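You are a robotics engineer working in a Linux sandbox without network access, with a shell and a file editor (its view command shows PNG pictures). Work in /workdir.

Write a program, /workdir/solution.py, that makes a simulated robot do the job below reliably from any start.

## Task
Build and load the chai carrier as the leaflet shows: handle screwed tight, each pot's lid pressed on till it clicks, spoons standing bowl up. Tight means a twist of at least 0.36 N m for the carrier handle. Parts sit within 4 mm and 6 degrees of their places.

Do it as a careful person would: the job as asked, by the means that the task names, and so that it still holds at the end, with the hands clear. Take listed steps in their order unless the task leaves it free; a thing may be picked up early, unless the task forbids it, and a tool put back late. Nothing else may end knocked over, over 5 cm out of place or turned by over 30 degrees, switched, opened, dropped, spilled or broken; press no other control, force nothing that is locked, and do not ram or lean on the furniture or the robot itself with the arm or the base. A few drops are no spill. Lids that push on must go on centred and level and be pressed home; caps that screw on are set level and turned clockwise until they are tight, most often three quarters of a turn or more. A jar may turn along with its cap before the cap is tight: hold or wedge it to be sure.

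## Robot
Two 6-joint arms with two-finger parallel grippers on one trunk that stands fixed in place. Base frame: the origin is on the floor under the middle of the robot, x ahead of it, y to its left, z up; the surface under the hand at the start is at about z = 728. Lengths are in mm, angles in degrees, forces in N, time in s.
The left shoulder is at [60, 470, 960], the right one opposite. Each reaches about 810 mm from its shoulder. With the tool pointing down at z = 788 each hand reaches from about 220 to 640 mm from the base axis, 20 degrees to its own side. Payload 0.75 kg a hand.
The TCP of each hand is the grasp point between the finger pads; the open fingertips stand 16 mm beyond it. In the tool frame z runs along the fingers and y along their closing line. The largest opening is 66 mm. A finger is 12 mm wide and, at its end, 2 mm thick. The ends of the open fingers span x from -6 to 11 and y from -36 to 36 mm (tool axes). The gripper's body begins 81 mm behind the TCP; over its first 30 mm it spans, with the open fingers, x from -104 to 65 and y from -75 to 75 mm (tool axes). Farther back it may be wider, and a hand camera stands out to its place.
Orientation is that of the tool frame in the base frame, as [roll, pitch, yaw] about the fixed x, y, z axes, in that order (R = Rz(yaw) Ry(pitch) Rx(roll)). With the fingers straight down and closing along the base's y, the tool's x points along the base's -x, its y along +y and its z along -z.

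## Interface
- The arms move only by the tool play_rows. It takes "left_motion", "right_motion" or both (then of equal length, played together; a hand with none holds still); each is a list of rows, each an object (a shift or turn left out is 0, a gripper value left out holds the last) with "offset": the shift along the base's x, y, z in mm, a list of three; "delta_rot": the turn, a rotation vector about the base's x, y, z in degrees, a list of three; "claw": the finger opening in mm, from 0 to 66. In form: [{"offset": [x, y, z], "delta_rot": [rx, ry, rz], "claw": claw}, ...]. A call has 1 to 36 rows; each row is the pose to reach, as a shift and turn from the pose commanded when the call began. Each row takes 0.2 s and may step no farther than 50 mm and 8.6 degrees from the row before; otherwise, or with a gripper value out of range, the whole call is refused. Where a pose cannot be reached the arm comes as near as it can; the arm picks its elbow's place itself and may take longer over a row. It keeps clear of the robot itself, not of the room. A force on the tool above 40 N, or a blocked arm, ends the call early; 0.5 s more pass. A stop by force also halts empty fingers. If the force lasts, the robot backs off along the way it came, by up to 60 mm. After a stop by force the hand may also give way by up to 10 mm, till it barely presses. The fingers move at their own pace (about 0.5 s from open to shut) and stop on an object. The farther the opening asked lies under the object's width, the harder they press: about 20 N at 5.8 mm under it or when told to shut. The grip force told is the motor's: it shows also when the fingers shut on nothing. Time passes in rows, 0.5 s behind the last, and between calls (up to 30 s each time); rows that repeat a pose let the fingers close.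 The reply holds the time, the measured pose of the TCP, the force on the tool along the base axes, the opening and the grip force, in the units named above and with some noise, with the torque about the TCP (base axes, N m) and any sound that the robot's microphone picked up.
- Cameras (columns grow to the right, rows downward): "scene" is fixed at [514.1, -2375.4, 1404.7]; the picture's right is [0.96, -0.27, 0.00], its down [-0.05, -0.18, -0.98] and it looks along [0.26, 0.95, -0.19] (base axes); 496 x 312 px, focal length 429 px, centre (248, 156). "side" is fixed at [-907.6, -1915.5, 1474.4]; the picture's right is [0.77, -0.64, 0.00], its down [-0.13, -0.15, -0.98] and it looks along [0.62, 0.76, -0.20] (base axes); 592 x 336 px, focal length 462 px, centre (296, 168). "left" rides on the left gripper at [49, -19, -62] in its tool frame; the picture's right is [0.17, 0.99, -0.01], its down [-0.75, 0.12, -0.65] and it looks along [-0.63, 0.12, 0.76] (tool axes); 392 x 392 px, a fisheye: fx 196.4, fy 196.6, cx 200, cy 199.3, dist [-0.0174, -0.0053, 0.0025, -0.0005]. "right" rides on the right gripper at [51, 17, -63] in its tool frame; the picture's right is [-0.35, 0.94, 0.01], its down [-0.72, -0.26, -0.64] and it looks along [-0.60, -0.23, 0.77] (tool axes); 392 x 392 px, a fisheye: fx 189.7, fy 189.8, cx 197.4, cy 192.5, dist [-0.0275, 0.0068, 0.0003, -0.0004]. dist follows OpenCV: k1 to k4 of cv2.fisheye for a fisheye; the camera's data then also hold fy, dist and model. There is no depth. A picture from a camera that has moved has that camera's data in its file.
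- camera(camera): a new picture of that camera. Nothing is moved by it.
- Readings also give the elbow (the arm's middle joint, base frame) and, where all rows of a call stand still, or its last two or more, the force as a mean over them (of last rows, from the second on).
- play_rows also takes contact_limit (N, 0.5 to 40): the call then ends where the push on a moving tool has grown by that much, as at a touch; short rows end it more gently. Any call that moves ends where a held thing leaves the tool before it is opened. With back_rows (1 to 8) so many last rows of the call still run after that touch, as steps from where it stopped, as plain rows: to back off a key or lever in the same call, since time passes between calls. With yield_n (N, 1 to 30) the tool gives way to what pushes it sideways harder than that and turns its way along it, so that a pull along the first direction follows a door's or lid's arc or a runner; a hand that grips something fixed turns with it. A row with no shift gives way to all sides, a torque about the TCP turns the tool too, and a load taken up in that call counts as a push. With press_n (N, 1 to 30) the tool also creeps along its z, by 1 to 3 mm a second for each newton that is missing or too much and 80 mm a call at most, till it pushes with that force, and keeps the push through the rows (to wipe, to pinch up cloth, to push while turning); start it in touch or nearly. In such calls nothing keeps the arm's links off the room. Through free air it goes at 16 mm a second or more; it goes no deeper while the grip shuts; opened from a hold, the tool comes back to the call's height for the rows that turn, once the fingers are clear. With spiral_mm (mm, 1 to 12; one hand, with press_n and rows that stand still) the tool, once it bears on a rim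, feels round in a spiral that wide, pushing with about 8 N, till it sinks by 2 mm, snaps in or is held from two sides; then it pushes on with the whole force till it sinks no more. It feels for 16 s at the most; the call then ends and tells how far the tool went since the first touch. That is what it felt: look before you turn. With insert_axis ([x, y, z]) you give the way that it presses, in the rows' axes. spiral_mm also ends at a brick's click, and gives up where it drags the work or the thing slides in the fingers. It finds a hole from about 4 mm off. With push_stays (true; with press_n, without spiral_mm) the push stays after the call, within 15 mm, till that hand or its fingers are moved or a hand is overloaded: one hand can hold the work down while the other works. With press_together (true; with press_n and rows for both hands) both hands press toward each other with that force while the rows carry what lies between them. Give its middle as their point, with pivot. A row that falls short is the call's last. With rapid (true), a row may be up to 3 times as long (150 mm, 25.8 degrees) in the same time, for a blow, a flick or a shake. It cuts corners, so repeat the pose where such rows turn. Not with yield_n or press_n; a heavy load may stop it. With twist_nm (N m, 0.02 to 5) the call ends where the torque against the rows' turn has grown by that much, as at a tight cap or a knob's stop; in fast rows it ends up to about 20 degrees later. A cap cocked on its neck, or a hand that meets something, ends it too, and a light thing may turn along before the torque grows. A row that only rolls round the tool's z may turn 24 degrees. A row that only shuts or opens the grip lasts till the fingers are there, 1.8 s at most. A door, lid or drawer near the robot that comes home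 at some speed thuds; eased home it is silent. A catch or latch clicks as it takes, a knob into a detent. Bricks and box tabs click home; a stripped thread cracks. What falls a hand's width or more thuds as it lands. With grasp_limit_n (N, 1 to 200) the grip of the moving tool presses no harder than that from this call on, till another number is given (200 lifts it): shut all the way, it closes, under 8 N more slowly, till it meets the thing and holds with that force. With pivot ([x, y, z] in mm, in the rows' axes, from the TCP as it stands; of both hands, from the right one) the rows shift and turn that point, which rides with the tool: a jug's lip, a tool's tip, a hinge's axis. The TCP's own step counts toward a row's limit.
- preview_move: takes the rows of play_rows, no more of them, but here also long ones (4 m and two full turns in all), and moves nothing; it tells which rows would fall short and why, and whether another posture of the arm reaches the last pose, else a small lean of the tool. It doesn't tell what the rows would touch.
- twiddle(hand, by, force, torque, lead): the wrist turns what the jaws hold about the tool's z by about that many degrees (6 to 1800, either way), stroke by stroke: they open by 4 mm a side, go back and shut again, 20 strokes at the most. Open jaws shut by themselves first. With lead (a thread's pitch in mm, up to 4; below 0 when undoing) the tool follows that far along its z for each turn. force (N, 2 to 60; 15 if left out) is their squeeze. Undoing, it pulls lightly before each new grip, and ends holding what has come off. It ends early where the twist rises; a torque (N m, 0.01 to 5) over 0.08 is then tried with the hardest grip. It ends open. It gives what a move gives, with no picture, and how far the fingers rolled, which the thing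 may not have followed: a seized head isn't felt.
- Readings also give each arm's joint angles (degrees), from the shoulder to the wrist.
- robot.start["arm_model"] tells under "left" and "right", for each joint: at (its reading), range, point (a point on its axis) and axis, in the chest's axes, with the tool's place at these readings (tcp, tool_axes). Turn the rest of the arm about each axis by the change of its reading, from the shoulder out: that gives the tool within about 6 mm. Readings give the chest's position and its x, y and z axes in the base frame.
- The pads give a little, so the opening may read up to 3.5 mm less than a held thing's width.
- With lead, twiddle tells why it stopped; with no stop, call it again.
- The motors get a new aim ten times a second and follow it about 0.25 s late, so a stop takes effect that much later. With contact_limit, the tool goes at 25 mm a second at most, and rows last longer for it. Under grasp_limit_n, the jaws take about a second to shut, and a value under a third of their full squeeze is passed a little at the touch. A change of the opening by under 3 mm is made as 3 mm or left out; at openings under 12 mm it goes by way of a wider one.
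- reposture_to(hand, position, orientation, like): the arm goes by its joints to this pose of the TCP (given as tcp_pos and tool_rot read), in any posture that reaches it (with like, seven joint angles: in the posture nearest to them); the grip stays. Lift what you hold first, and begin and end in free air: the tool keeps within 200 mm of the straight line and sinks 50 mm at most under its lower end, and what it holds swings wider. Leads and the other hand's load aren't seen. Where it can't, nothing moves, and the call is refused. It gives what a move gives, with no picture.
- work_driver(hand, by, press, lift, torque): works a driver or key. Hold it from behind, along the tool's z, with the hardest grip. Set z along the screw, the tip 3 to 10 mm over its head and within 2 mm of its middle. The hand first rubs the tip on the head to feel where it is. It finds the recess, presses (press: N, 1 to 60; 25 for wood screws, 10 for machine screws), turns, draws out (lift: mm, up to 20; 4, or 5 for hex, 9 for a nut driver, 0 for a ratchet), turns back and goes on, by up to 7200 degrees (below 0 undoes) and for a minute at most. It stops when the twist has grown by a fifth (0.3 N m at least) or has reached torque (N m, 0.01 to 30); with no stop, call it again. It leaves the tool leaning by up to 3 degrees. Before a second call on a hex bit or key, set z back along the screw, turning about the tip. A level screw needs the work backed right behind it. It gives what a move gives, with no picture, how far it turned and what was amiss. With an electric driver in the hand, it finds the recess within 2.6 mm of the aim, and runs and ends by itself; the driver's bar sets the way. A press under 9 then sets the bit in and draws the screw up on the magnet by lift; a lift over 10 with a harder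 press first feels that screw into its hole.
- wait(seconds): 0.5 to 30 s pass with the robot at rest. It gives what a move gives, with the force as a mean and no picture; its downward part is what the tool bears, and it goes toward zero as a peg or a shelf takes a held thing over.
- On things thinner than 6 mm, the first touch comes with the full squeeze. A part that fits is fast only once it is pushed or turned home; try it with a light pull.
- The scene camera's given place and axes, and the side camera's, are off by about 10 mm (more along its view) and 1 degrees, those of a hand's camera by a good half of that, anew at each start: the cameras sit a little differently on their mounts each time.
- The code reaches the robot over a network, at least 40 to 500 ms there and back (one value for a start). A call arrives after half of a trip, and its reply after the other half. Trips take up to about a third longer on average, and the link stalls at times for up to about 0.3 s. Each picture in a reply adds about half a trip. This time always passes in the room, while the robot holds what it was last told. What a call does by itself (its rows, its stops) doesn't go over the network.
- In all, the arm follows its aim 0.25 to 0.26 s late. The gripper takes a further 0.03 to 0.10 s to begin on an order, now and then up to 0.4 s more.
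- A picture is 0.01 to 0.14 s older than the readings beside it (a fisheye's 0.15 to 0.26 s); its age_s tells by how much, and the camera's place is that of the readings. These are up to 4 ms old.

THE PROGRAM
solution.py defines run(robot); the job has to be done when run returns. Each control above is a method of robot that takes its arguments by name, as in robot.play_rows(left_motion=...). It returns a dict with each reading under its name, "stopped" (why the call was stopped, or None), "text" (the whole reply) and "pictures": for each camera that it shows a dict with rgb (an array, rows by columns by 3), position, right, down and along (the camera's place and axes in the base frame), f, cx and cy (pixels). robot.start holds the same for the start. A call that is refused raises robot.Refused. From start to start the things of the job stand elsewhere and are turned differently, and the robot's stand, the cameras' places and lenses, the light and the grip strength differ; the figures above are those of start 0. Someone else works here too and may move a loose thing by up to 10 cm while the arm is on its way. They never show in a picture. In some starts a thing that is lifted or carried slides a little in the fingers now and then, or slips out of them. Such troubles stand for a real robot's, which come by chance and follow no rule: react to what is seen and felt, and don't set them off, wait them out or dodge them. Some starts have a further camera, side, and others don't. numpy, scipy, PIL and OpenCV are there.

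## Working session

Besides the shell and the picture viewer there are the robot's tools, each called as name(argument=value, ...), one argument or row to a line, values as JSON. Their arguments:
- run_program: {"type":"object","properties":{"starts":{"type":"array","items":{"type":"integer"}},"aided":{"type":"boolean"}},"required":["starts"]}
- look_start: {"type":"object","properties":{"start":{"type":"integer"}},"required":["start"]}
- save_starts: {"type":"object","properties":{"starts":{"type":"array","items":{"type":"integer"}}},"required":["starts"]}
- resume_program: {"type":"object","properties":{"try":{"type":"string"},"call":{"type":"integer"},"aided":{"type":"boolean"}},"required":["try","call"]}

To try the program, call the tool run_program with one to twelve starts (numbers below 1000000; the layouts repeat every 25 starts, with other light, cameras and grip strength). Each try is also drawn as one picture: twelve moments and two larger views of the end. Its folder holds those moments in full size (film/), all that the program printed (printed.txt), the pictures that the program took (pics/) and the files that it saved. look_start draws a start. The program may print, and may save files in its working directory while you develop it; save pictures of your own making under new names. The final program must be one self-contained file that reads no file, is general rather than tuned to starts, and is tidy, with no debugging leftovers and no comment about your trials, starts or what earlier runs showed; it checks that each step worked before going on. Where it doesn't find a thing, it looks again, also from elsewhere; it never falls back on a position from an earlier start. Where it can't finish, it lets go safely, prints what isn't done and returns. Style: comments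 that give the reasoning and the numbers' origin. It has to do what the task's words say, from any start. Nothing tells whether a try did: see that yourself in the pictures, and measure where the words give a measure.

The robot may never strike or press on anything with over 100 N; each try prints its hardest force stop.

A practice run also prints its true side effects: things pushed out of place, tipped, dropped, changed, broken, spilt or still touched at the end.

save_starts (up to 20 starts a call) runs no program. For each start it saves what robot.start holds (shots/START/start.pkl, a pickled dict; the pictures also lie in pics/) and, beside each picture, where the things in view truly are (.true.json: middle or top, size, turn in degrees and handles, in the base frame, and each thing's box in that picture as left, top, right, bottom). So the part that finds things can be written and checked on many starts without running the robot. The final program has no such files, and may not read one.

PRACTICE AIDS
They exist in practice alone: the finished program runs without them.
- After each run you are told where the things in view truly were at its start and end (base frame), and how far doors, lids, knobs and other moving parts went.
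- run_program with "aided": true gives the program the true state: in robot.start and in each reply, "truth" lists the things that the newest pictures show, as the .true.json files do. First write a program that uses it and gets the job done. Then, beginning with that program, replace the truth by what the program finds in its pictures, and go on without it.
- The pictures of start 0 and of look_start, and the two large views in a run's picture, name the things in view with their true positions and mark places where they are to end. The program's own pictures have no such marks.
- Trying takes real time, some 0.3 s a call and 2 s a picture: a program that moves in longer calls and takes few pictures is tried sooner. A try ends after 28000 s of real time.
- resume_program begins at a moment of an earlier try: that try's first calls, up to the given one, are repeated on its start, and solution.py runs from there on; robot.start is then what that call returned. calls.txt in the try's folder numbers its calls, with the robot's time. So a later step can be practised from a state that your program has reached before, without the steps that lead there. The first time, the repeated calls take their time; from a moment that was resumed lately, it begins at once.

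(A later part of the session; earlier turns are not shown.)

```bash
cd /workdir && cat src/40_calib* src/45_find*
```

```text
# --------------------------------------------------------------------------------------
# Calibration. The readings are degrees off the truth, so each arm first measures itself:
# its fingers show where the camera sits, the ring plate where the hand really goes.
# --------------------------------------------------------------------------------------
TABLE_ABOUT = 728.0  # the task's figure; only where the search for the plate begins
# The three edges by which a fully open finger stands out against the room.
FINGER_EDGES = [((16.0, 53.0, -24.0), (8.5, 36.5, 14.0), 16),
                ((6.9, 33.0, 16.0), (-2.5, 33.0, 16.0), 8),
                ((-3.76, 33.17, 14.0), (-5.02, 37.07, -46.0), 24)]


def fit_mount(views):
    """Place the camera on the hand by the open fingers, which alone stay sharp in the
    mean of several pictures."""
    view, arm = copy.copy(views[0]), views[0].arm
    view.rgb, view.pose = np.mean([v.rgb for v in views], 0), arm.told_mount
    view.tone = np.mean([v.tone for v in views], 0)
    arm.grey = view.tone[view.clear > 0].mean(0)
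    view.clear = np.ones_like(view.clear)
    mirror = np.array([1, -1, 1])
    outline = np.vstack([edge(a, b, n) for a, b, n in FINGER_EDGES]
                        + [edge(b * mirror, a * mirror, n) for a, b, n in FINGER_EDGES])
    offsets = np.c_[tuple(combos(*[np.arange(-18, 18.1, 1.5)] * 3))]
    pixels, normal = view.across(outline[:, :3] + offsets[:, None], outline[:, 3:6])
    bright = np.log(blur(view.rgb.max(2), 1) + 10)
    contrast = np.tanh(2 * (sample(bright, pixels + 2.5 * normal) - sample(bright, pixels - 2.5 * normal)))
    guess = shift(offsets[contrast.mean(1).argmax()])
    fit = Fit(lambda eye: outline, guess, [view], [9, 9, 9, 0.6, 0.6, 0.6], (3, 2, 2))
    arm.mount, arm.mount_firmness = inv(fit.pose) @ arm.told_mount, fit.firmness / 4


def search_plate(view, height):
    """Find the plate in one view by its eight big holes, each allowed some 7 mm of play
    because an uncalibrated view is skewed. Gives a Fit, or None."""
    cell = 2.5
    grid = level_grid((130, 760), (-430, 430), cell)
    holes = circle_score(edge_field(*view.from_above(grid, height)), HOLE_RADIUS / cell)
    near = ndimage.maximum_filter(holes, 7)
    best = (0.0, None)
    for yaw in np.arange(-150, -30, 2.0):
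        cells = apply(turn(2, yaw), BIG_HOLES)[:, :2] / cell
        score = sum(ndimage.shift(near + 0.2 * holes, -c.round(), order=0) for c in cells)
        if score.max() > best[0]:
            best = (score.max(), shift(grid.reshape(-1, 3)[score.argmax()] + height * Z) @ turn(2, yaw))
    if best[1] is None:
        return None
    guess, spots, marks = best[1], [], []
    for hole in BIG_HOLES:
        score = holes * (norm(grid[..., :2] - apply(guess, hole)[:2]) < 14)
        if score.max() > 0.25:
            marks.append(hole)
            spots.append(view.project(grid.reshape(-1, 3)[score.argmax()] + height * Z))
    if len(marks) < 4:
        return None
    rough = least_squares(lambda v: np.r_[(view.project(apply(guess @ twist(v), marks)) - spots).ravel(),
                                          v / [30, 30, 15, 4, 4, 10]], np.zeros(6), loss="soft_l1").x
    fit = Fit(lambda eye: PLATE_OUTLINE, guess @ twist(rough), [view], [30, 30, 30, 8, 8, 8], (5, 4, 3, 2, 2))
    return fit if fit.share > 0.55 and fit.count > 130 else None


def adjust(arms, sightings, plate):
    """Choose each arm's joint zeros, shoulder and camera mount, and the level plate's pose,
    so that all sightings (view, plate's pose in the camera, root of its firmness) agree."""
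    mounts = [arm.mount for arm in arms]

    def misses(values):
        for arm, mount, own in zip(arms, mounts, values[4:].reshape(2, 3, 6)):
            arm.zeros, arm.shoulder, arm.mount = own[0], arm.nominal @ twist(own[1]), twist(own[2]) @ mount
        pose = shift(values[:3]) @ turn(2, values[3])
        return np.array([root @ untwist(inv(view.arm.true_pose(view.q) @ view.arm.mount @ seen) @ pose)
                         for view, seen, root in sightings])

    # The task puts the errors at some millimetres and 2 to 6 degrees, mostly in the wrist.
    slack = np.array([1.5, 1, 1, 4, 3, 5, 8, 8, 4, 0.1, 0.1, 0.01])
    prior = block_diag(np.zeros((4, 4)), *[part for arm in arms
                                           for part in (np.diag(slack**-2), arm.mount_firmness)])
    values = np.r_[origin(plate), bearing(axis_of(plate, 0)), np.zeros(36)]
    for scale in (200, 50, 15, 6, 5, 5):
        miss, slope = slopes_of(misses, values)
        trust = 1 / (1 + (norm(miss) / scale)**2)
        values = values - np.linalg.solve(np.einsum("n,nij,nik->jk", trust, slope, slope) + prior,
                                          np.einsum("n,nij,ni->j", trust, slope, miss) + prior @ values)
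    return shift(values[:3]) @ turn(2, values[3]), norm(misses(values))


def sighting(view, fit):
    # However sharp the fit, the arm repeats itself only to about 0.3 mm and 0.08 degrees.
    spread = np.linalg.inv(fit.firmness) * 0.25 + np.diag(np.square([0.3] * 3 + [0.08] * 3))
    return view, inv(view.pose) @ fit.pose, np.linalg.cholesky(np.linalg.inv(spread)).T


# Postures that work every joint over the range that the job needs: how far the hand stands
# back from the plate and to its side, its height, and its azimuth, tilt and roll.
CALIBRATION_POSTURES = [(20, 60, 230, 0, 5, -100), (90, -40, 215, 30, 40, -60), (70, 0, 235, 0, 42, 0),
                        (60, -110, 215, 50, 35, 10), (-20, 0, 205, 0, 22, 0), (60, 110, 215, -50, 35, -10),
                        (90, 40, 215, -30, 40, 60), (20, -60, 230, 0, 5, 100), (130, 0, 330, 0, 15, 40)]


def calibrate(room):
    """Calibrate both arms. Gives the plate's pose."""
    sightings = []
    for arm in room.arms:
        arm.fix_command()
    for arm in room.arms:
        room.travel(room.other(arm), room.home(room.other(arm)))
        plate = None
        for x, y in ((330, 120), (350, 40), (280, 220)):
            room.travel(arm, arm.solve(aimed([x, y * arm.sign, TABLE_ABOUT + 290], -50 * arm.sign, 15,
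                                             -30 * arm.sign))[0])
            own = [arm.look()]
            plate = search_plate(own[0], TABLE_ABOUT + PLATE_REST)
            if plate:
                break
        if not plate:
            raise Trouble("the ring plate is nowhere to be seen")
        centre = origin(plate.pose) * [1, 1, 0] + TABLE_ABOUT * Z
        out = arm.outward(centre)
        for back, side, height, azimuth, tilt, roll in CALIBRATION_POSTURES:
            spots = apply(turn(2, out), [[-back - more, side, height] for more in range(0, 200, 15)])
            q, ok = arm.solve(aimed(centre + spots, out + azimuth, tilt, roll))
            if ok.any() and room.route(arm, q[ok][0]) is not None:
                room.travel(arm, q[ok][0])
                own.append(arm.look())
        fit_mount(own)
        for view in own:
            view.place()
            fit = search_plate(view, origin(plate.pose)[2])
            if fit:
                sightings.append(sighting(view, fit))
    plate, misfit = adjust(room.arms, sightings, plate.pose)
    note("calibration misfit", misfit)  #DEV
    for arm in room.arms:  # a good sighting is off by about 4 times its spread
        if sum(view.arm is arm and miss < 12 for (view, *_), miss in zip(sightings, misfit)) < 5:
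            raise Trouble(f"the {arm.side} hand's pictures of the ring plate do not agree")
    room.centre = origin(plate) - PLATE_REST * Z
    room.table = room.centre[2]
    room.floor = room.table + 150
    return plate


# --------------------------------------------------------------------------------------
# Finding things. Seen from anywhere, a level rim falls on the same spot of a plane at its
# own height; so the edges of all views are laid on that plane and searched for the rim.
# --------------------------------------------------------------------------------------
CELL = 2.0
# The ways a thing can rest: its pose on the table, the height of the rim or contour that is
# searched for, and the turn after which it looks the same. The first is the usual way.
ON_SIDE = turn(0, 90)
RESTS = {
    "plate": [(shift(height * Z), height, 180) for height in (PLATE_REST, PIN_TOP)],
    "base": [(np.eye(4), 10, 180)],
    "sleeve": [(np.eye(4), 34, 0), (shift(11 * Z) @ ON_SIDE, 11, 180)],
    "handle": [(shift(12.5 * Z) @ turn(0, 91.4), 11, 360), (shift(3 * Z), BAR_HEIGHT + 3, 180)],
    "glass": [(np.eye(4), 85, 0), (shift(21 * Z) @ turn(0, 85), 25, 360)],
    "pot": [(np.eye(4), 70, 0), (shift(25 * Z) @ ON_SIDE, 25, 360)],
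    "lid": [(np.eye(4), 11, 0)],
    "spoon": [(shift(3 * Z) @ ON_SIDE, 3, 360)],
    "rest": [(np.eye(4), 16, 180)],
    "block": [(np.eye(4), 36, 360)],
    "bowl": [(np.eye(4), 51, 0)],
    "leaflet": [(LEANING, 2, 360)],
}
# How far a resting thing may be off: along x, y and z of the room, then about them.
STANDING, LYING = (8, 8, 0.7, 0.1, 0.1, 8), (8, 8, 3, 3, 3, 8)


def laid_flat(views, grid, height):
    """The views' edge field and their darkness against the surroundings, on a level plane.
    Near and steep views count most."""
    total, weights = 0.0, 0.03
    for view in views:
        tone, clear = view.from_above(grid, height)
        way = view.eye - grid - height * Z
        weight = np.float32(clear * way[..., 2] / 200 * (200 / norm(way))**4)[..., None]
        stretch = np.maximum(1, norm(way)**1.5 / np.abs(way[..., 2])**0.5 / view.focal[0] / CELL)
        light = tone.max(2) * clear
        dark = blur(light, 9) / (blur(clear, 9) + 1e-3) - blur(light, 2) / (blur(clear, 2) + 1e-3)
        total, weights = total + np.dstack([edge_field(tone, clear, 0.7, 0.03 / stretch), dark]) * weight, weights + weight
    return total / weights


def match(field, outline):
    """How much of a level outline lies on edges along it, with its origin at each cell."""
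    half = int(np.abs(outline[:, :2]).max() / CELL) + 4
    angle = 2 * np.radians(bearing(outline[:, 3:6]) + 90)
    span = np.arange(-half, half + 1)[:, None]
    rows, columns = (np.exp(-(span - outline[:, k] / CELL)**2) for k in (0, 1))
    return sum(cv2.filter2D(field[..., k], -1, np.float32(rows * wave(angle) @ columns.T), borderType=cv2.BORDER_CONSTANT)
               for k, wave in enumerate((np.cos, np.sin))) / (np.pi * len(outline))


def peaks(score, count):
    """The cells of the highest local maxima."""
    found = map(tuple, np.argwhere((score == ndimage.maximum_filter(score, 15)) & (score > 0.05)))
    return sorted(found, key=lambda at: -score[at])[:count]


def guesses(kind, rest, views, grid, table, count, yaws=None):
    """The likeliest poses of a thing that rests in a given way, each with its score."""
    pose, height, period = rest
    shape, field = SHAPES[kind], laid_flat(views, grid, table + height)
    pose = shift(-apply(pose, shape.middle) * [1, 1, 0]) @ pose
    outline = placed(pose, shape.outline(apply(inv(pose), [1, 1, 1e4])))
    outline = outline[np.abs(outline[:, 2] - height) < 8]
    if yaws is None:
        yaws = np.arange(0, period + 0.1, 220 / norm(outline[:, :2]).max())  # steps of 4 mm
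    best, turned = np.full(grid.shape[:2], -1.0), np.zeros(grid.shape[:2])
    for yaw in yaws:
        score = match(field, placed(turn(2, yaw), outline))
        turned, best = np.where(score > best, yaw, turned), np.maximum(score, best)
    if kind == "sleeve":  # small and black: its darkness tells more than its rim
        best = best / 2 + ndimage.maximum_filter(laid_flat(views, grid, table + height / 2)[..., 2], 3)
    return [(best[at], shift(grid[at] + table * Z) @ turn(2, turned[at]) @ pose) for at in peaks(best, count)]


def best_views(thing, views, count=4):
    """The nearest views that have most of a thing in them."""
    points = thing.spheres()[:, :3]
    worth = [view.sees(points).mean()**2 / norm(view.eye - thing.middle) for view in views]
    return [views[i] for i in np.argsort(worth)[::-1][:count] if worth[i] > 0]


def colour_fits(thing, views):
    """Whether the thing has the colour of its name. Against the camera's mean tone, green
    parts have 0.2 more green than red and blue; the sleeve is 0.25 or more darker."""
    inner = [piece.mean(0) + 0.7 * (piece - piece.mean(0)) for piece in thing.shape.pieces]
    points = apply(thing.pose, np.vstack(inner))
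    tones = [sample(v.tone, v.project(points))[v.sees(points)] - v.arm.grey for v in views]
    tone = np.median(np.vstack(tones + [np.zeros(3)]), 0)
    thing.tone = tone  #DEV
    green = tone @ [-0.5, 1, -0.5] > 0.12
    return {"green": green, "white": not green and tone.mean() > -0.2,
            "sleeve": tone.mean() < -0.15 and not green}.get(thing.name.split()[0], True)


# The share of its outline that a thing shows at the least; wrong spots mostly show half that.
LEAST_SHARE = {"glass": 0.4, "pot": 0.36, "sleeve": 0.5, "handle": 0.45, "rest": 0.4}


def refit(thing, views, screens=(), slack=None, about=None, reaches=(6, 4, 3, 2)):
    """Move a copy of a thing onto the edges nearby. Its merit is over 1 if it is there."""
    found = copy.copy(thing)
    found.merit = found.in_view = 0
    views = best_views(thing, views)
    if views:
        usual = STANDING if lean(thing.pose) < 1 and thing.kind not in ("handle", "spoon") else LYING
        fit = Fit(thing.shape.outline, thing.pose, views, slack or usual, reaches,
                  [screen for screen in screens if screen is not thing],
                  shift(thing.middle if about is None else about))
        found.pose, found.in_view = fit.pose, fit.in_view
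        if colour_fits(found, views):  # a glimpse of a small part proves little
            found.merit = fit.share * min(1, fit.in_view / 0.4) / LEAST_SHARE.get(thing.kind, 0.5)
    return found


def refit_widely(thing, views, screens):
    """The same from several starts, since a thin outline may catch on the wrong edge."""
    starts = list(shift(4 * heading(np.arange(0, 360, 72))) @ thing.pose)
    screens = [screen for screen in screens if screen is not thing]
    return max((refit(Thing(thing.name, pose), views, screens) for pose in [thing.pose] + starts),
               key=lambda found: found.merit)


def search(name, views, grid, table, others, ways=1, count=1, yaws=None):
    """Up to `count` things of a name, in the first so many ways of resting, that are seen
    on the grid where none of the others stands."""
    def ranked(pairs):
        return sorted(pairs, key=lambda pair: -(pair[0] + 0.5) * pair[1].merit)

    kind, tried, found = name.split()[-1], [], []
    for rest in RESTS[kind][:ways]:
        for score, pose in guesses(kind, rest, views, grid, table, count + 6 + grid.size // 40000, yaws):
            thing = Thing(name, pose)
            if not any(other.takes_up(thing.middle, 4) for other in others):
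                tried.append((score, refit(thing, views, others)))
    tried = ranked([(score, refit_widely(thing, views, others)) for score, thing in ranked(tried)[:count + 4]])
    record('search', name, [((s + .5) * t.merit, t) for s, t in tried])  #DEV
    for _, thing in tried:
        if thing.merit > 1 and not any(other.takes_up(thing.middle, 15) for other in found):
            found.append(thing)
    return found[:count]


def stems(views, grid, table):
    """How clearly a thin upright rod stands out over each cell, above the spoons' block."""
    total, weights = 0.0, 0.3
    for view in views:
        aside = 5 * unit(np.cross(view.eye - grid, Z))
        for height in table + np.array([44, 56, 68, 80]):
            (left, a), (middle, b), (right, c) = (view.from_above(grid + k * aside, height) for k in (-1, 0, 1))
            weight = a * b * c * norm((view.eye - grid)[..., :2]) * 200 / norm(view.eye - grid - height * Z)**2
            contrast = np.minimum(norm(middle - left), norm(middle - right))
            total, weights = total + weight * np.tanh(contrast / 0.2), weights + weight
    return total / weights


def spoon_at(foot, views, screens):
    """The spoon that stands on a spot, turned any way and leaning a little."""
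    tries = [refit(Thing("spoon", shift(foot) @ turn(2, yaw)), views, screens,
                   (1.5, 1.5, 0.7, 2.5, 2.5, 20), foot + 15 * Z, (4, 3, 2, 2)) for yaw in range(0, 180, 30)]
    return max(tries, key=lambda spoon: spoon.merit)


def standing_spoons(block, views, table, others, count):
    """Up to `count` spoons: in the block's holes, or else upright somewhere near it."""
    grid = level_grid((-130, 130), (-130, 130), CELL) + origin(block.pose) * [1, 1, 0]
    score = stems(views, grid, table)
    feet = [*apply(block.pose, BLOCK_HOLES)] + [grid[at] + (table + 6) * Z for at in peaks(score, 3)]
    found = []
    for i, foot in enumerate(feet):
        if not any(norm(foot - other) < 15 for other in feet[:i]) \
                and not any(other.takes_up(foot, 12) for other in others if other is not block):
            spoon = spoon_at(foot, views, others)
            rank = spoon.merit * score[norm((grid - foot)[..., :2]) < 5].max() + 0.1 * (i < 2)
            note('spoon', apply(inv(block.pose), foot), spoon.merit, rank)  #DEV
            found.append((rank, spoon))
    return [spoon for _, spoon in sorted(found, key=lambda pair: -pair[0]) if spoon.merit > 1][:count]
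```

```bash
cd /workdir && cat src/50_room* src/55_survey*
```

```text
# --------------------------------------------------------------------------------------
# What stands where, and ways through it.
# --------------------------------------------------------------------------------------
# The rest of the hand in tool axes, as convex pieces (from the task's figures and from
# pictures of one hand by the other): the fingers' rail, the wrist, the bracket on its back.
HAND_BODY = [box((-30, 25), (-75, 75), (-76, -102)), box((-32, 28), (-30, 30), (-100, -215)),
             box((-104, -30), (-23, 23), (-88, -137))]
CAMERA_BODY = box((-14, 14), (-14, 14), (3, -20))  # in the camera's axes
# The robot's own deck, where rows are cut short: it ends at x = 180 and z = 840.
DECK = np.vstack([rod([x, -600, 820], [x, 600, 820], 21, 15) for x in (160, 125)]
                 + [spheres(box([100], (-470, 470), [860]), 70)])
# A way leaves each of its ends by one of these steps aside, and then by one of the rises.
SIDESTEPS = [0 * Z, *[far * heading(angle) + 15 * Z for far in (35, 75) for angle in range(0, 360, 45)]]
RISES = (0, 50, 100, 160, 220)


def hand_pieces(arm):
    return HAND_BODY + [apply(arm.told_mount, CAMERA_BODY)]


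def clearance(poses, pieces, obstacles, floor=-np.inf):
    """Least gap between the convex pieces, at each of the poses, and the spheres or the
    floor. Gaps over 30 mm are not told apart."""
    gap = np.full(len(poses), 30.0)
    for piece in pieces if len(poses) else []:
        corners = apply(poses, piece)
        gap = np.minimum(gap, corners[..., 2].min(1) - floor)
        reach = obstacles[:, 3:] + 30
        near = obstacles[np.all((obstacles[:, :3] + reach > corners.min((0, 1)))
                                & (obstacles[:, :3] - reach < corners.max((0, 1))), 1)]
        apart = cdist(corners.mean(1), near[:, :3]) - near[:, 3] - norm(piece - piece.mean(0)).max()
        i, j = np.nonzero(apart < gap[:, None])
        local = np.einsum("nij,ni->nj", poses[i, :3, :3], near[j, :3] - origin(poses)[i])
        faces = faces_of(piece)
        np.minimum.at(gap, i, (local @ faces[:, :3].T + faces[:, 3]).max(1) - near[j, 3])
    return gap


class Room:
    """The table and everything on it, as spheres that the hands keep away from."""

    def __init__(self, robot):
        self.arms = [Arm(robot, "left"), Arm(robot, "right")]
        self.table = TABLE_ABOUT
        # Till the table has been surveyed, nothing goes lower than the tallest part stands.
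        self.floor = TABLE_ABOUT + 160
        self.centre = None  # the spot of the table where the ring plate lay
        self.ground = None  # the sides of the patch of table that the parts stood on
        self.things, self.fixtures = [], [DECK]
        self.wanted = dict(STOCK)  # how many of each thing there have to be
        self.homes = {}  # where the things stood that are moved only for a while
        self.in_work = None  # the thing that was handled last
        self.failed = []  # tool poses at which something went wrong

    def all(self, name):
        return [thing for thing in self.things if thing.name == name]

    def one(self, name):
        if not self.all(name):
            raise Trouble(f"the {name} is nowhere to be seen")
        return self.all(name)[0]

    def loose(self, name):
        return [thing for thing in self.all(name) if thing.seat is None]

    def carrier(self):
        return [thing for thing in self.things if thing.seat is not None or thing.kind == "base"]

    def top_of_carrier(self):
        return self.one("plate" if any(thing.kind == "plate" for thing in self.carrier()) else "base")

    def nearest_arm(self, point):
        return min(self.arms, key=lambda arm: norm(origin(arm.shoulder) - point))

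    def resting(self):
        return [thing for thing in self.things if all(thing is not arm.held for arm in self.arms)]

    def other(self, arm):
        return self.arms[arm is self.arms[0]]

    def obstacles(self, ignore=()):
        return np.vstack([t.spheres() for t in self.resting() if t not in ignore] + self.fixtures)

    def body_of(self, arm):
        """An arm's hand, forearm and load, as an obstacle to the other arm."""
        wrist = apply(arm.pose, -HAND * Z)
        parts = [spheres(apply(arm.pose, np.vstack(finger_pieces(arm.width) + hand_pieces(arm))), 12),
                 rod(apply(arm.pose, -70 * Z), wrist, 35, 25), rod(wrist, arm.reply[arm.side + "_elbow"], 45, 40)]
        if arm.held:
            arm.held.pose = arm.pose @ arm.in_hand
            parts.append(arm.held.spheres())
        return np.vstack(parts)

    def home(self, arm):
        """Out to the arm's own side, high over the table and out of the other's way."""
        return arm.solve(aimed(origin(arm.nominal) + [300, -60 * arm.sign, 50], -12 * arm.sign, 10))[0]

    def raised(self, arm, q, rise):
        """The way straight up from a posture, drawn in toward the shoulder where it must be."""
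        pose = arm.true_pose(q)
        for back in (0, 0.3, 0.6, 1.0) if rise else ():
            path = arm.straight(shift(rise * (Z - back * heading(arm.outward(origin(pose))))) @ pose, q, 20)
            if path is not None:
                return path
        return []

    def route(self, arm, goal):
        """Motor angles that lead to a posture without touching anything, or None."""
        pieces = finger_pieces(arm.width) + hand_pieces(arm)
        if arm.held:
            pieces += [apply(arm.in_hand, piece) for piece in arm.held.shape.pieces]
        obstacles = np.vstack([self.obstacles(), self.body_of(self.other(arm))])
        ends = arm.true_pose(np.array([arm.q, goal]))
        end_gaps = clearance(ends, pieces, obstacles, self.floor)

        def lack(path):
            """How much of its safe distance a path lacks at the worst; 1 is a touch."""
            path = np.array(path)
            poses = arm.true_pose(np.vstack([path, (path[1:] + path[:-1]) / 2]))
            if np.abs(np.diff(path, axis=0)).max(initial=0) > 31 or self.spills(arm, poses):
                return np.inf
            # 22 mm allows for sag and cut corners; near the ends, what they leave will do.
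            away = cdist(origin(poses), origin(ends))
            need = np.minimum(22, (np.minimum(end_gaps - 2, 10) + 0.12 * np.maximum(away - 40, 0)).min(1))
            # Away from the ends, stay over the glasses too: one may have been moved.
            aside = cdist(origin(poses)[:, :2], origin(ends)[:, :2]).min(1)
            floor = np.maximum(self.floor, self.table + 80 * (aside > 80))
            return max(0, ((need - clearance(poses, pieces, obstacles, floor)) / np.maximum(need, 5)).max())

        def exits(q, steps):
            """The best way out to each height."""
            legs = [[q] + leg for step in steps
                    for leg in [arm.straight(shift(step) @ arm.true_pose(q), q, 12)] if leg]
            legs = [leg for leg in legs if lack(leg) < 0.6] or [[q]]
            return [min((leg + self.raised(arm, leg[-1], rise) for leg in legs), key=lack) for rise in RISES]

        best = (0.6, None)
        for steps, via in ((SIDESTEPS[:1], []), (SIDESTEPS, []), (SIDESTEPS, [self.home(arm)])):
            if not via:
                lasts = exits(goal, steps)
                pairs = [(first, last[::-1]) for first in exits(arm.q, steps) for last in lasts]
            for path, last in sorted(pairs, key=lambda pair: len(pair[0] + pair[1])):
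                for q in via + last[:1]:
                    path = path + self.sweep(arm, path[-1], q)
                path = path + last[1:]
                best = min(best, (lack(path), path[1:]), key=lambda pair: pair[0])
                if best[0] < 0.1:
                    return best[1]
        note('tight route', best[0])  #DEV
        return best[1]

    def spills(self, arm, poses):
        return arm.held and arm.held.kind == "pot" and \
            lean(poses @ arm.in_hand).max() > lean(arm.pose @ arm.in_hand) + 12

    def sweep(self, arm, start, goal):
        """Evenly from one posture to another, with an open pot kept upright if possible."""
        count = int(np.max(np.abs(goal - start) / [3.5, 3.5, 4.5, 7, 6, 7])) + 1
        path = np.linspace(start, goal, count + 1)[1:]
        if arm.held and arm.held.kind == "pot":
            for q in path[:-1]:
                pose = arm.true_pose(q)
                righting = np.degrees(np.cross(axis_of(pose @ arm.in_hand), Z)) @ pose[:3, :3]
                upright, ok = arm.solve(pose @ twist(np.r_[0, 0, 0, righting]))
                if ok:
                    q[:] = upright
        return list(path)

    def travel(self, arm, goal):
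        path = self.route(arm, goal)
        if path is None:
            raise Trouble(f"no free way for the {arm.side} arm")
        arm.extra_trail *= 0.7
        stopped = arm.follow(path)
        if stopped:
            raise Trouble(f"the {arm.side} arm was stopped on its way: {stopped}")
        arm.fix_command()

    def is_parked(self, arm):
        return norm(origin(arm.pose) - origin(arm.true_pose(self.home(arm)))) < 30

    def park(self, arm):
        if not self.is_parked(arm):
            self.travel(arm, self.home(arm))

    def look_at(self, arm, point, swing=0, tilt=5, away=210):
        """Take a picture of a spot, from about `away` with the least tilt that the arm can
        reach. Gives it in a list, which is empty if there is no way there."""
        if not self.other(arm).held:
            self.park(self.other(arm))
        for more in (0, 50, 100):
            tilts = np.arange(tilt, 62, 4.0)
            q, ok = arm.solve(aimed(point, arm.outward(point) + swing, tilts)
                              @ shift(np.outer(away + more + tilts, [0.08, 0, -1])))
            for goal in q[ok][:4:3]:
                if clearance(arm.true_pose(goal[None]), finger_pieces(arm.width) + hand_pieces(arm),
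                             self.obstacles(), self.floor) > 12 and self.route(arm, goal) is not None:
                    self.travel(arm, goal)
                    return [arm.look()]
        return []


# --------------------------------------------------------------------------------------
# Keeping track of the things.
# --------------------------------------------------------------------------------------
# What the job needs, the easiest to tell first, since each rules out its spot for the rest.
STOCK = {"plate": 1, "base": 1, "glass": 6, "block": 1, "green lid": 1, "white lid": 1,
         "green pot": 1, "white pot": 1, "handle": 1, "sleeve": 1, "spoon": 2}
CROSSWISE = np.arange(-135, -45, 1.2)  # the turns of what is laid out facing the robot
# Spots that each arm looks at on its side: ahead of the plate's rest and to the side of it,
# the least tilt of the hand, and how far it swings round from its straight way there.
SURVEY = [(170, 70, 25, 0), (300, 200, 25, -35), (350, 250, 30, 0), (320, 280, 25, 35), (300, 370, 20, 0),
          (150, 370, 10, 0), (160, 240, 15, 0), (10, 230, 5, 0), (0, 360, 5, 0)]


def survey(room, swing=0):
    """Pictures of the whole working area."""
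    views = []
    for arm in room.arms[::-1]:
        for ahead, aside, tilt, more in SURVEY:
            views += room.look_at(arm, room.centre + [ahead, aside * arm.sign, 0], swing + more * arm.sign, tilt)
    return views


def map_clutter(room, views):
    """What has no part in the job: two leaflets at the back, and to the right two bowls,
    beyond which stands a tiffin frame some 230 mm tall."""
    def around(kind, xs, ys, count, yaws=None):
        grid = level_grid(xs, ys, CELL) + room.centre * [1, 1, 0]
        return [Thing(kind, pose) for score, pose in
                guesses(kind, RESTS[kind][0], views, grid, room.table, count, yaws) if score > 0.15]

    bowls = around("bowl", (-50, 480), (-720, -340), 2)
    room.things += bowls + around("leaflet", (200, 620), (-400, 400), 1, CROSSWISE) \
        + around("leaflet", (180, 720), (-1000, -300), 1, CROSSWISE)
    for bowl in bowls:
        room.fixtures.append(spheres(bowl.middle + box((-60, 0, 60), [-130], (0, 60, 120, 180)), 45))


def whole_table(room):
    return level_grid((-200, 520), (-620, 500), CELL) + room.centre * [1, 1, 0]


def patch(spot, half):
    return level_grid((-half, half), (-half, half), CELL) + spot * [1, 1, 0]


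def take_stock(room, views, grid, ways=1):
    """Search the views for whatever is missing. Gives the names that stay missing."""
    for name, count in room.wanted.items():
        lack = count - len(room.all(name))
        if lack and name == "spoon" and room.all("block"):
            room.things += standing_spoons(room.one("block"), views, room.table, room.resting(), lack)
            lack = (count - len(room.all(name))) * (ways > 1)
        if lack:
            room.things += search(name, views, grid, room.table, room.resting(), ways + (name == "handle"), lack,
                                  CROSSWISE if name in ("plate", "base", "block", "rest") else None)
    return [name for name, count in room.wanted.items() if len(room.all(name)) < count]


def prepare(room):
    """Calibrate the arms and find the things, from other sides too if some are hidden."""
    room.things, room.fixtures = [], [DECK]
    room.things.append(Thing("plate", calibrate(room)))
    views = survey(room)
    map_clutter(room, views)
    for swing in (35, -35, None):
        missing = take_stock(room, views, whole_table(room))
        note('missing', missing, stock_errors(room))  #DEV
        if not missing or swing is None:
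            break
        views += survey(room, swing)
    room.one("base")
    room.ground = ConvexHull(np.vstack([apply(thing.pose, thing.shape.corners)[:, :2]
                                        for thing in room.things if thing.name in STOCK])).equations
    room.floor = room.table


def level(pose, height):
    """The pose set level at a height."""
    return shift([*origin(pose)[:2], height]) @ turn(2, bearing(axis_of(pose, 0)))


def move_carrier(room, pose):
    room.one("base").pose = pose
    for thing in room.things:
        if thing.seat is not None:
            thing.pose = pose @ thing.seat


def locate_carrier(room, views, spot=0 * Z):
    """Measure the carrier anew, by the ring plate once that is on. Whatever calibration has
    left over is taken up so that the given spot of the carrier comes out right."""
    base, part = room.one("base"), room.top_of_carrier()
    seat = np.eye(4) if part is base else part.seat
    guess = level(base.pose, room.table)
    fit = Fit(part.shape.outline, guess @ seat, views, (8, 8, 2, 0.4, 0.4, 3), (8, 6, 4, 3, 2, 2),
              [thing for thing in room.things if thing is not part], guess @ shift(spot))
    pose = fit.pose @ inv(seat) @ shift(spot)
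    note('carrier', fit.share, fit.count, untwist(inv(guess @ shift(spot)) @ pose))  #DEV
    if fit.share > 0.5 and fit.count > 50:
        move_carrier(room, level(pose, origin(pose)[2]) @ shift(-spot))
        return True
    return False


def find_carrier(room):
    """Look at the carrier, and search round about if it has been moved."""
    base = room.one("base")
    views = look_round(room, base.middle, (0,))
    if views and not locate_carrier(room, views):
        name, rise = ("base", 0) if room.top_of_carrier() is base else ("plate", PLATE_SEAT - PLATE_REST)
        views += look_round(room, base.middle, (-35, 35))
        for found in search(name, views, patch(base.middle, 320), room.table + rise, [], yaws=CROSSWISE):
            move_carrier(room, level(found.pose, room.table))


def look_round(room, spot, swings=(-35, 0, 35)):
    spot = np.r_[spot[:2], room.table + 20]
    return [view for swing in swings for view in room.look_at(room.nearest_arm(spot), spot, swing, 20)]


def look_again(room, everywhere):
    """After trouble: find anew the thing that was being handled, near its last spot or else
    anywhere, standing or lying. Till then the hands keep above all that may have moved."""
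    def review(things, grid, least):
        for thing in things:
            found = refit_widely(thing, views, room.resting())
            thing.pose = found.pose
            if found.merit < least:
                room.things.remove(thing)
        return take_stock(room, views, grid, 2)

    thing, views = room.in_work, []
    loose = [other for other in room.resting() if other.name in room.wanted and other not in room.carrier()]
    room.floor = room.table + 110
    try:
        find_carrier(room)
        if thing in loose:
            views += look_round(room, thing.middle)
            review(room.all("block") + room.loose("spoon") if thing.kind == "spoon" else [thing],
                   patch(thing.middle, 130 + thing.shape.size), 1.4)
        if everywhere or any(len(room.all(name)) < count for name, count in room.wanted.items()):
            views += survey(room, 25 * (-1)**len(room.failed))
            review([other for other in loose if other in room.things], whole_table(room), 1)
        note('looked again', stock_errors(room))  #DEV
    finally:
        room.floor = room.table
```

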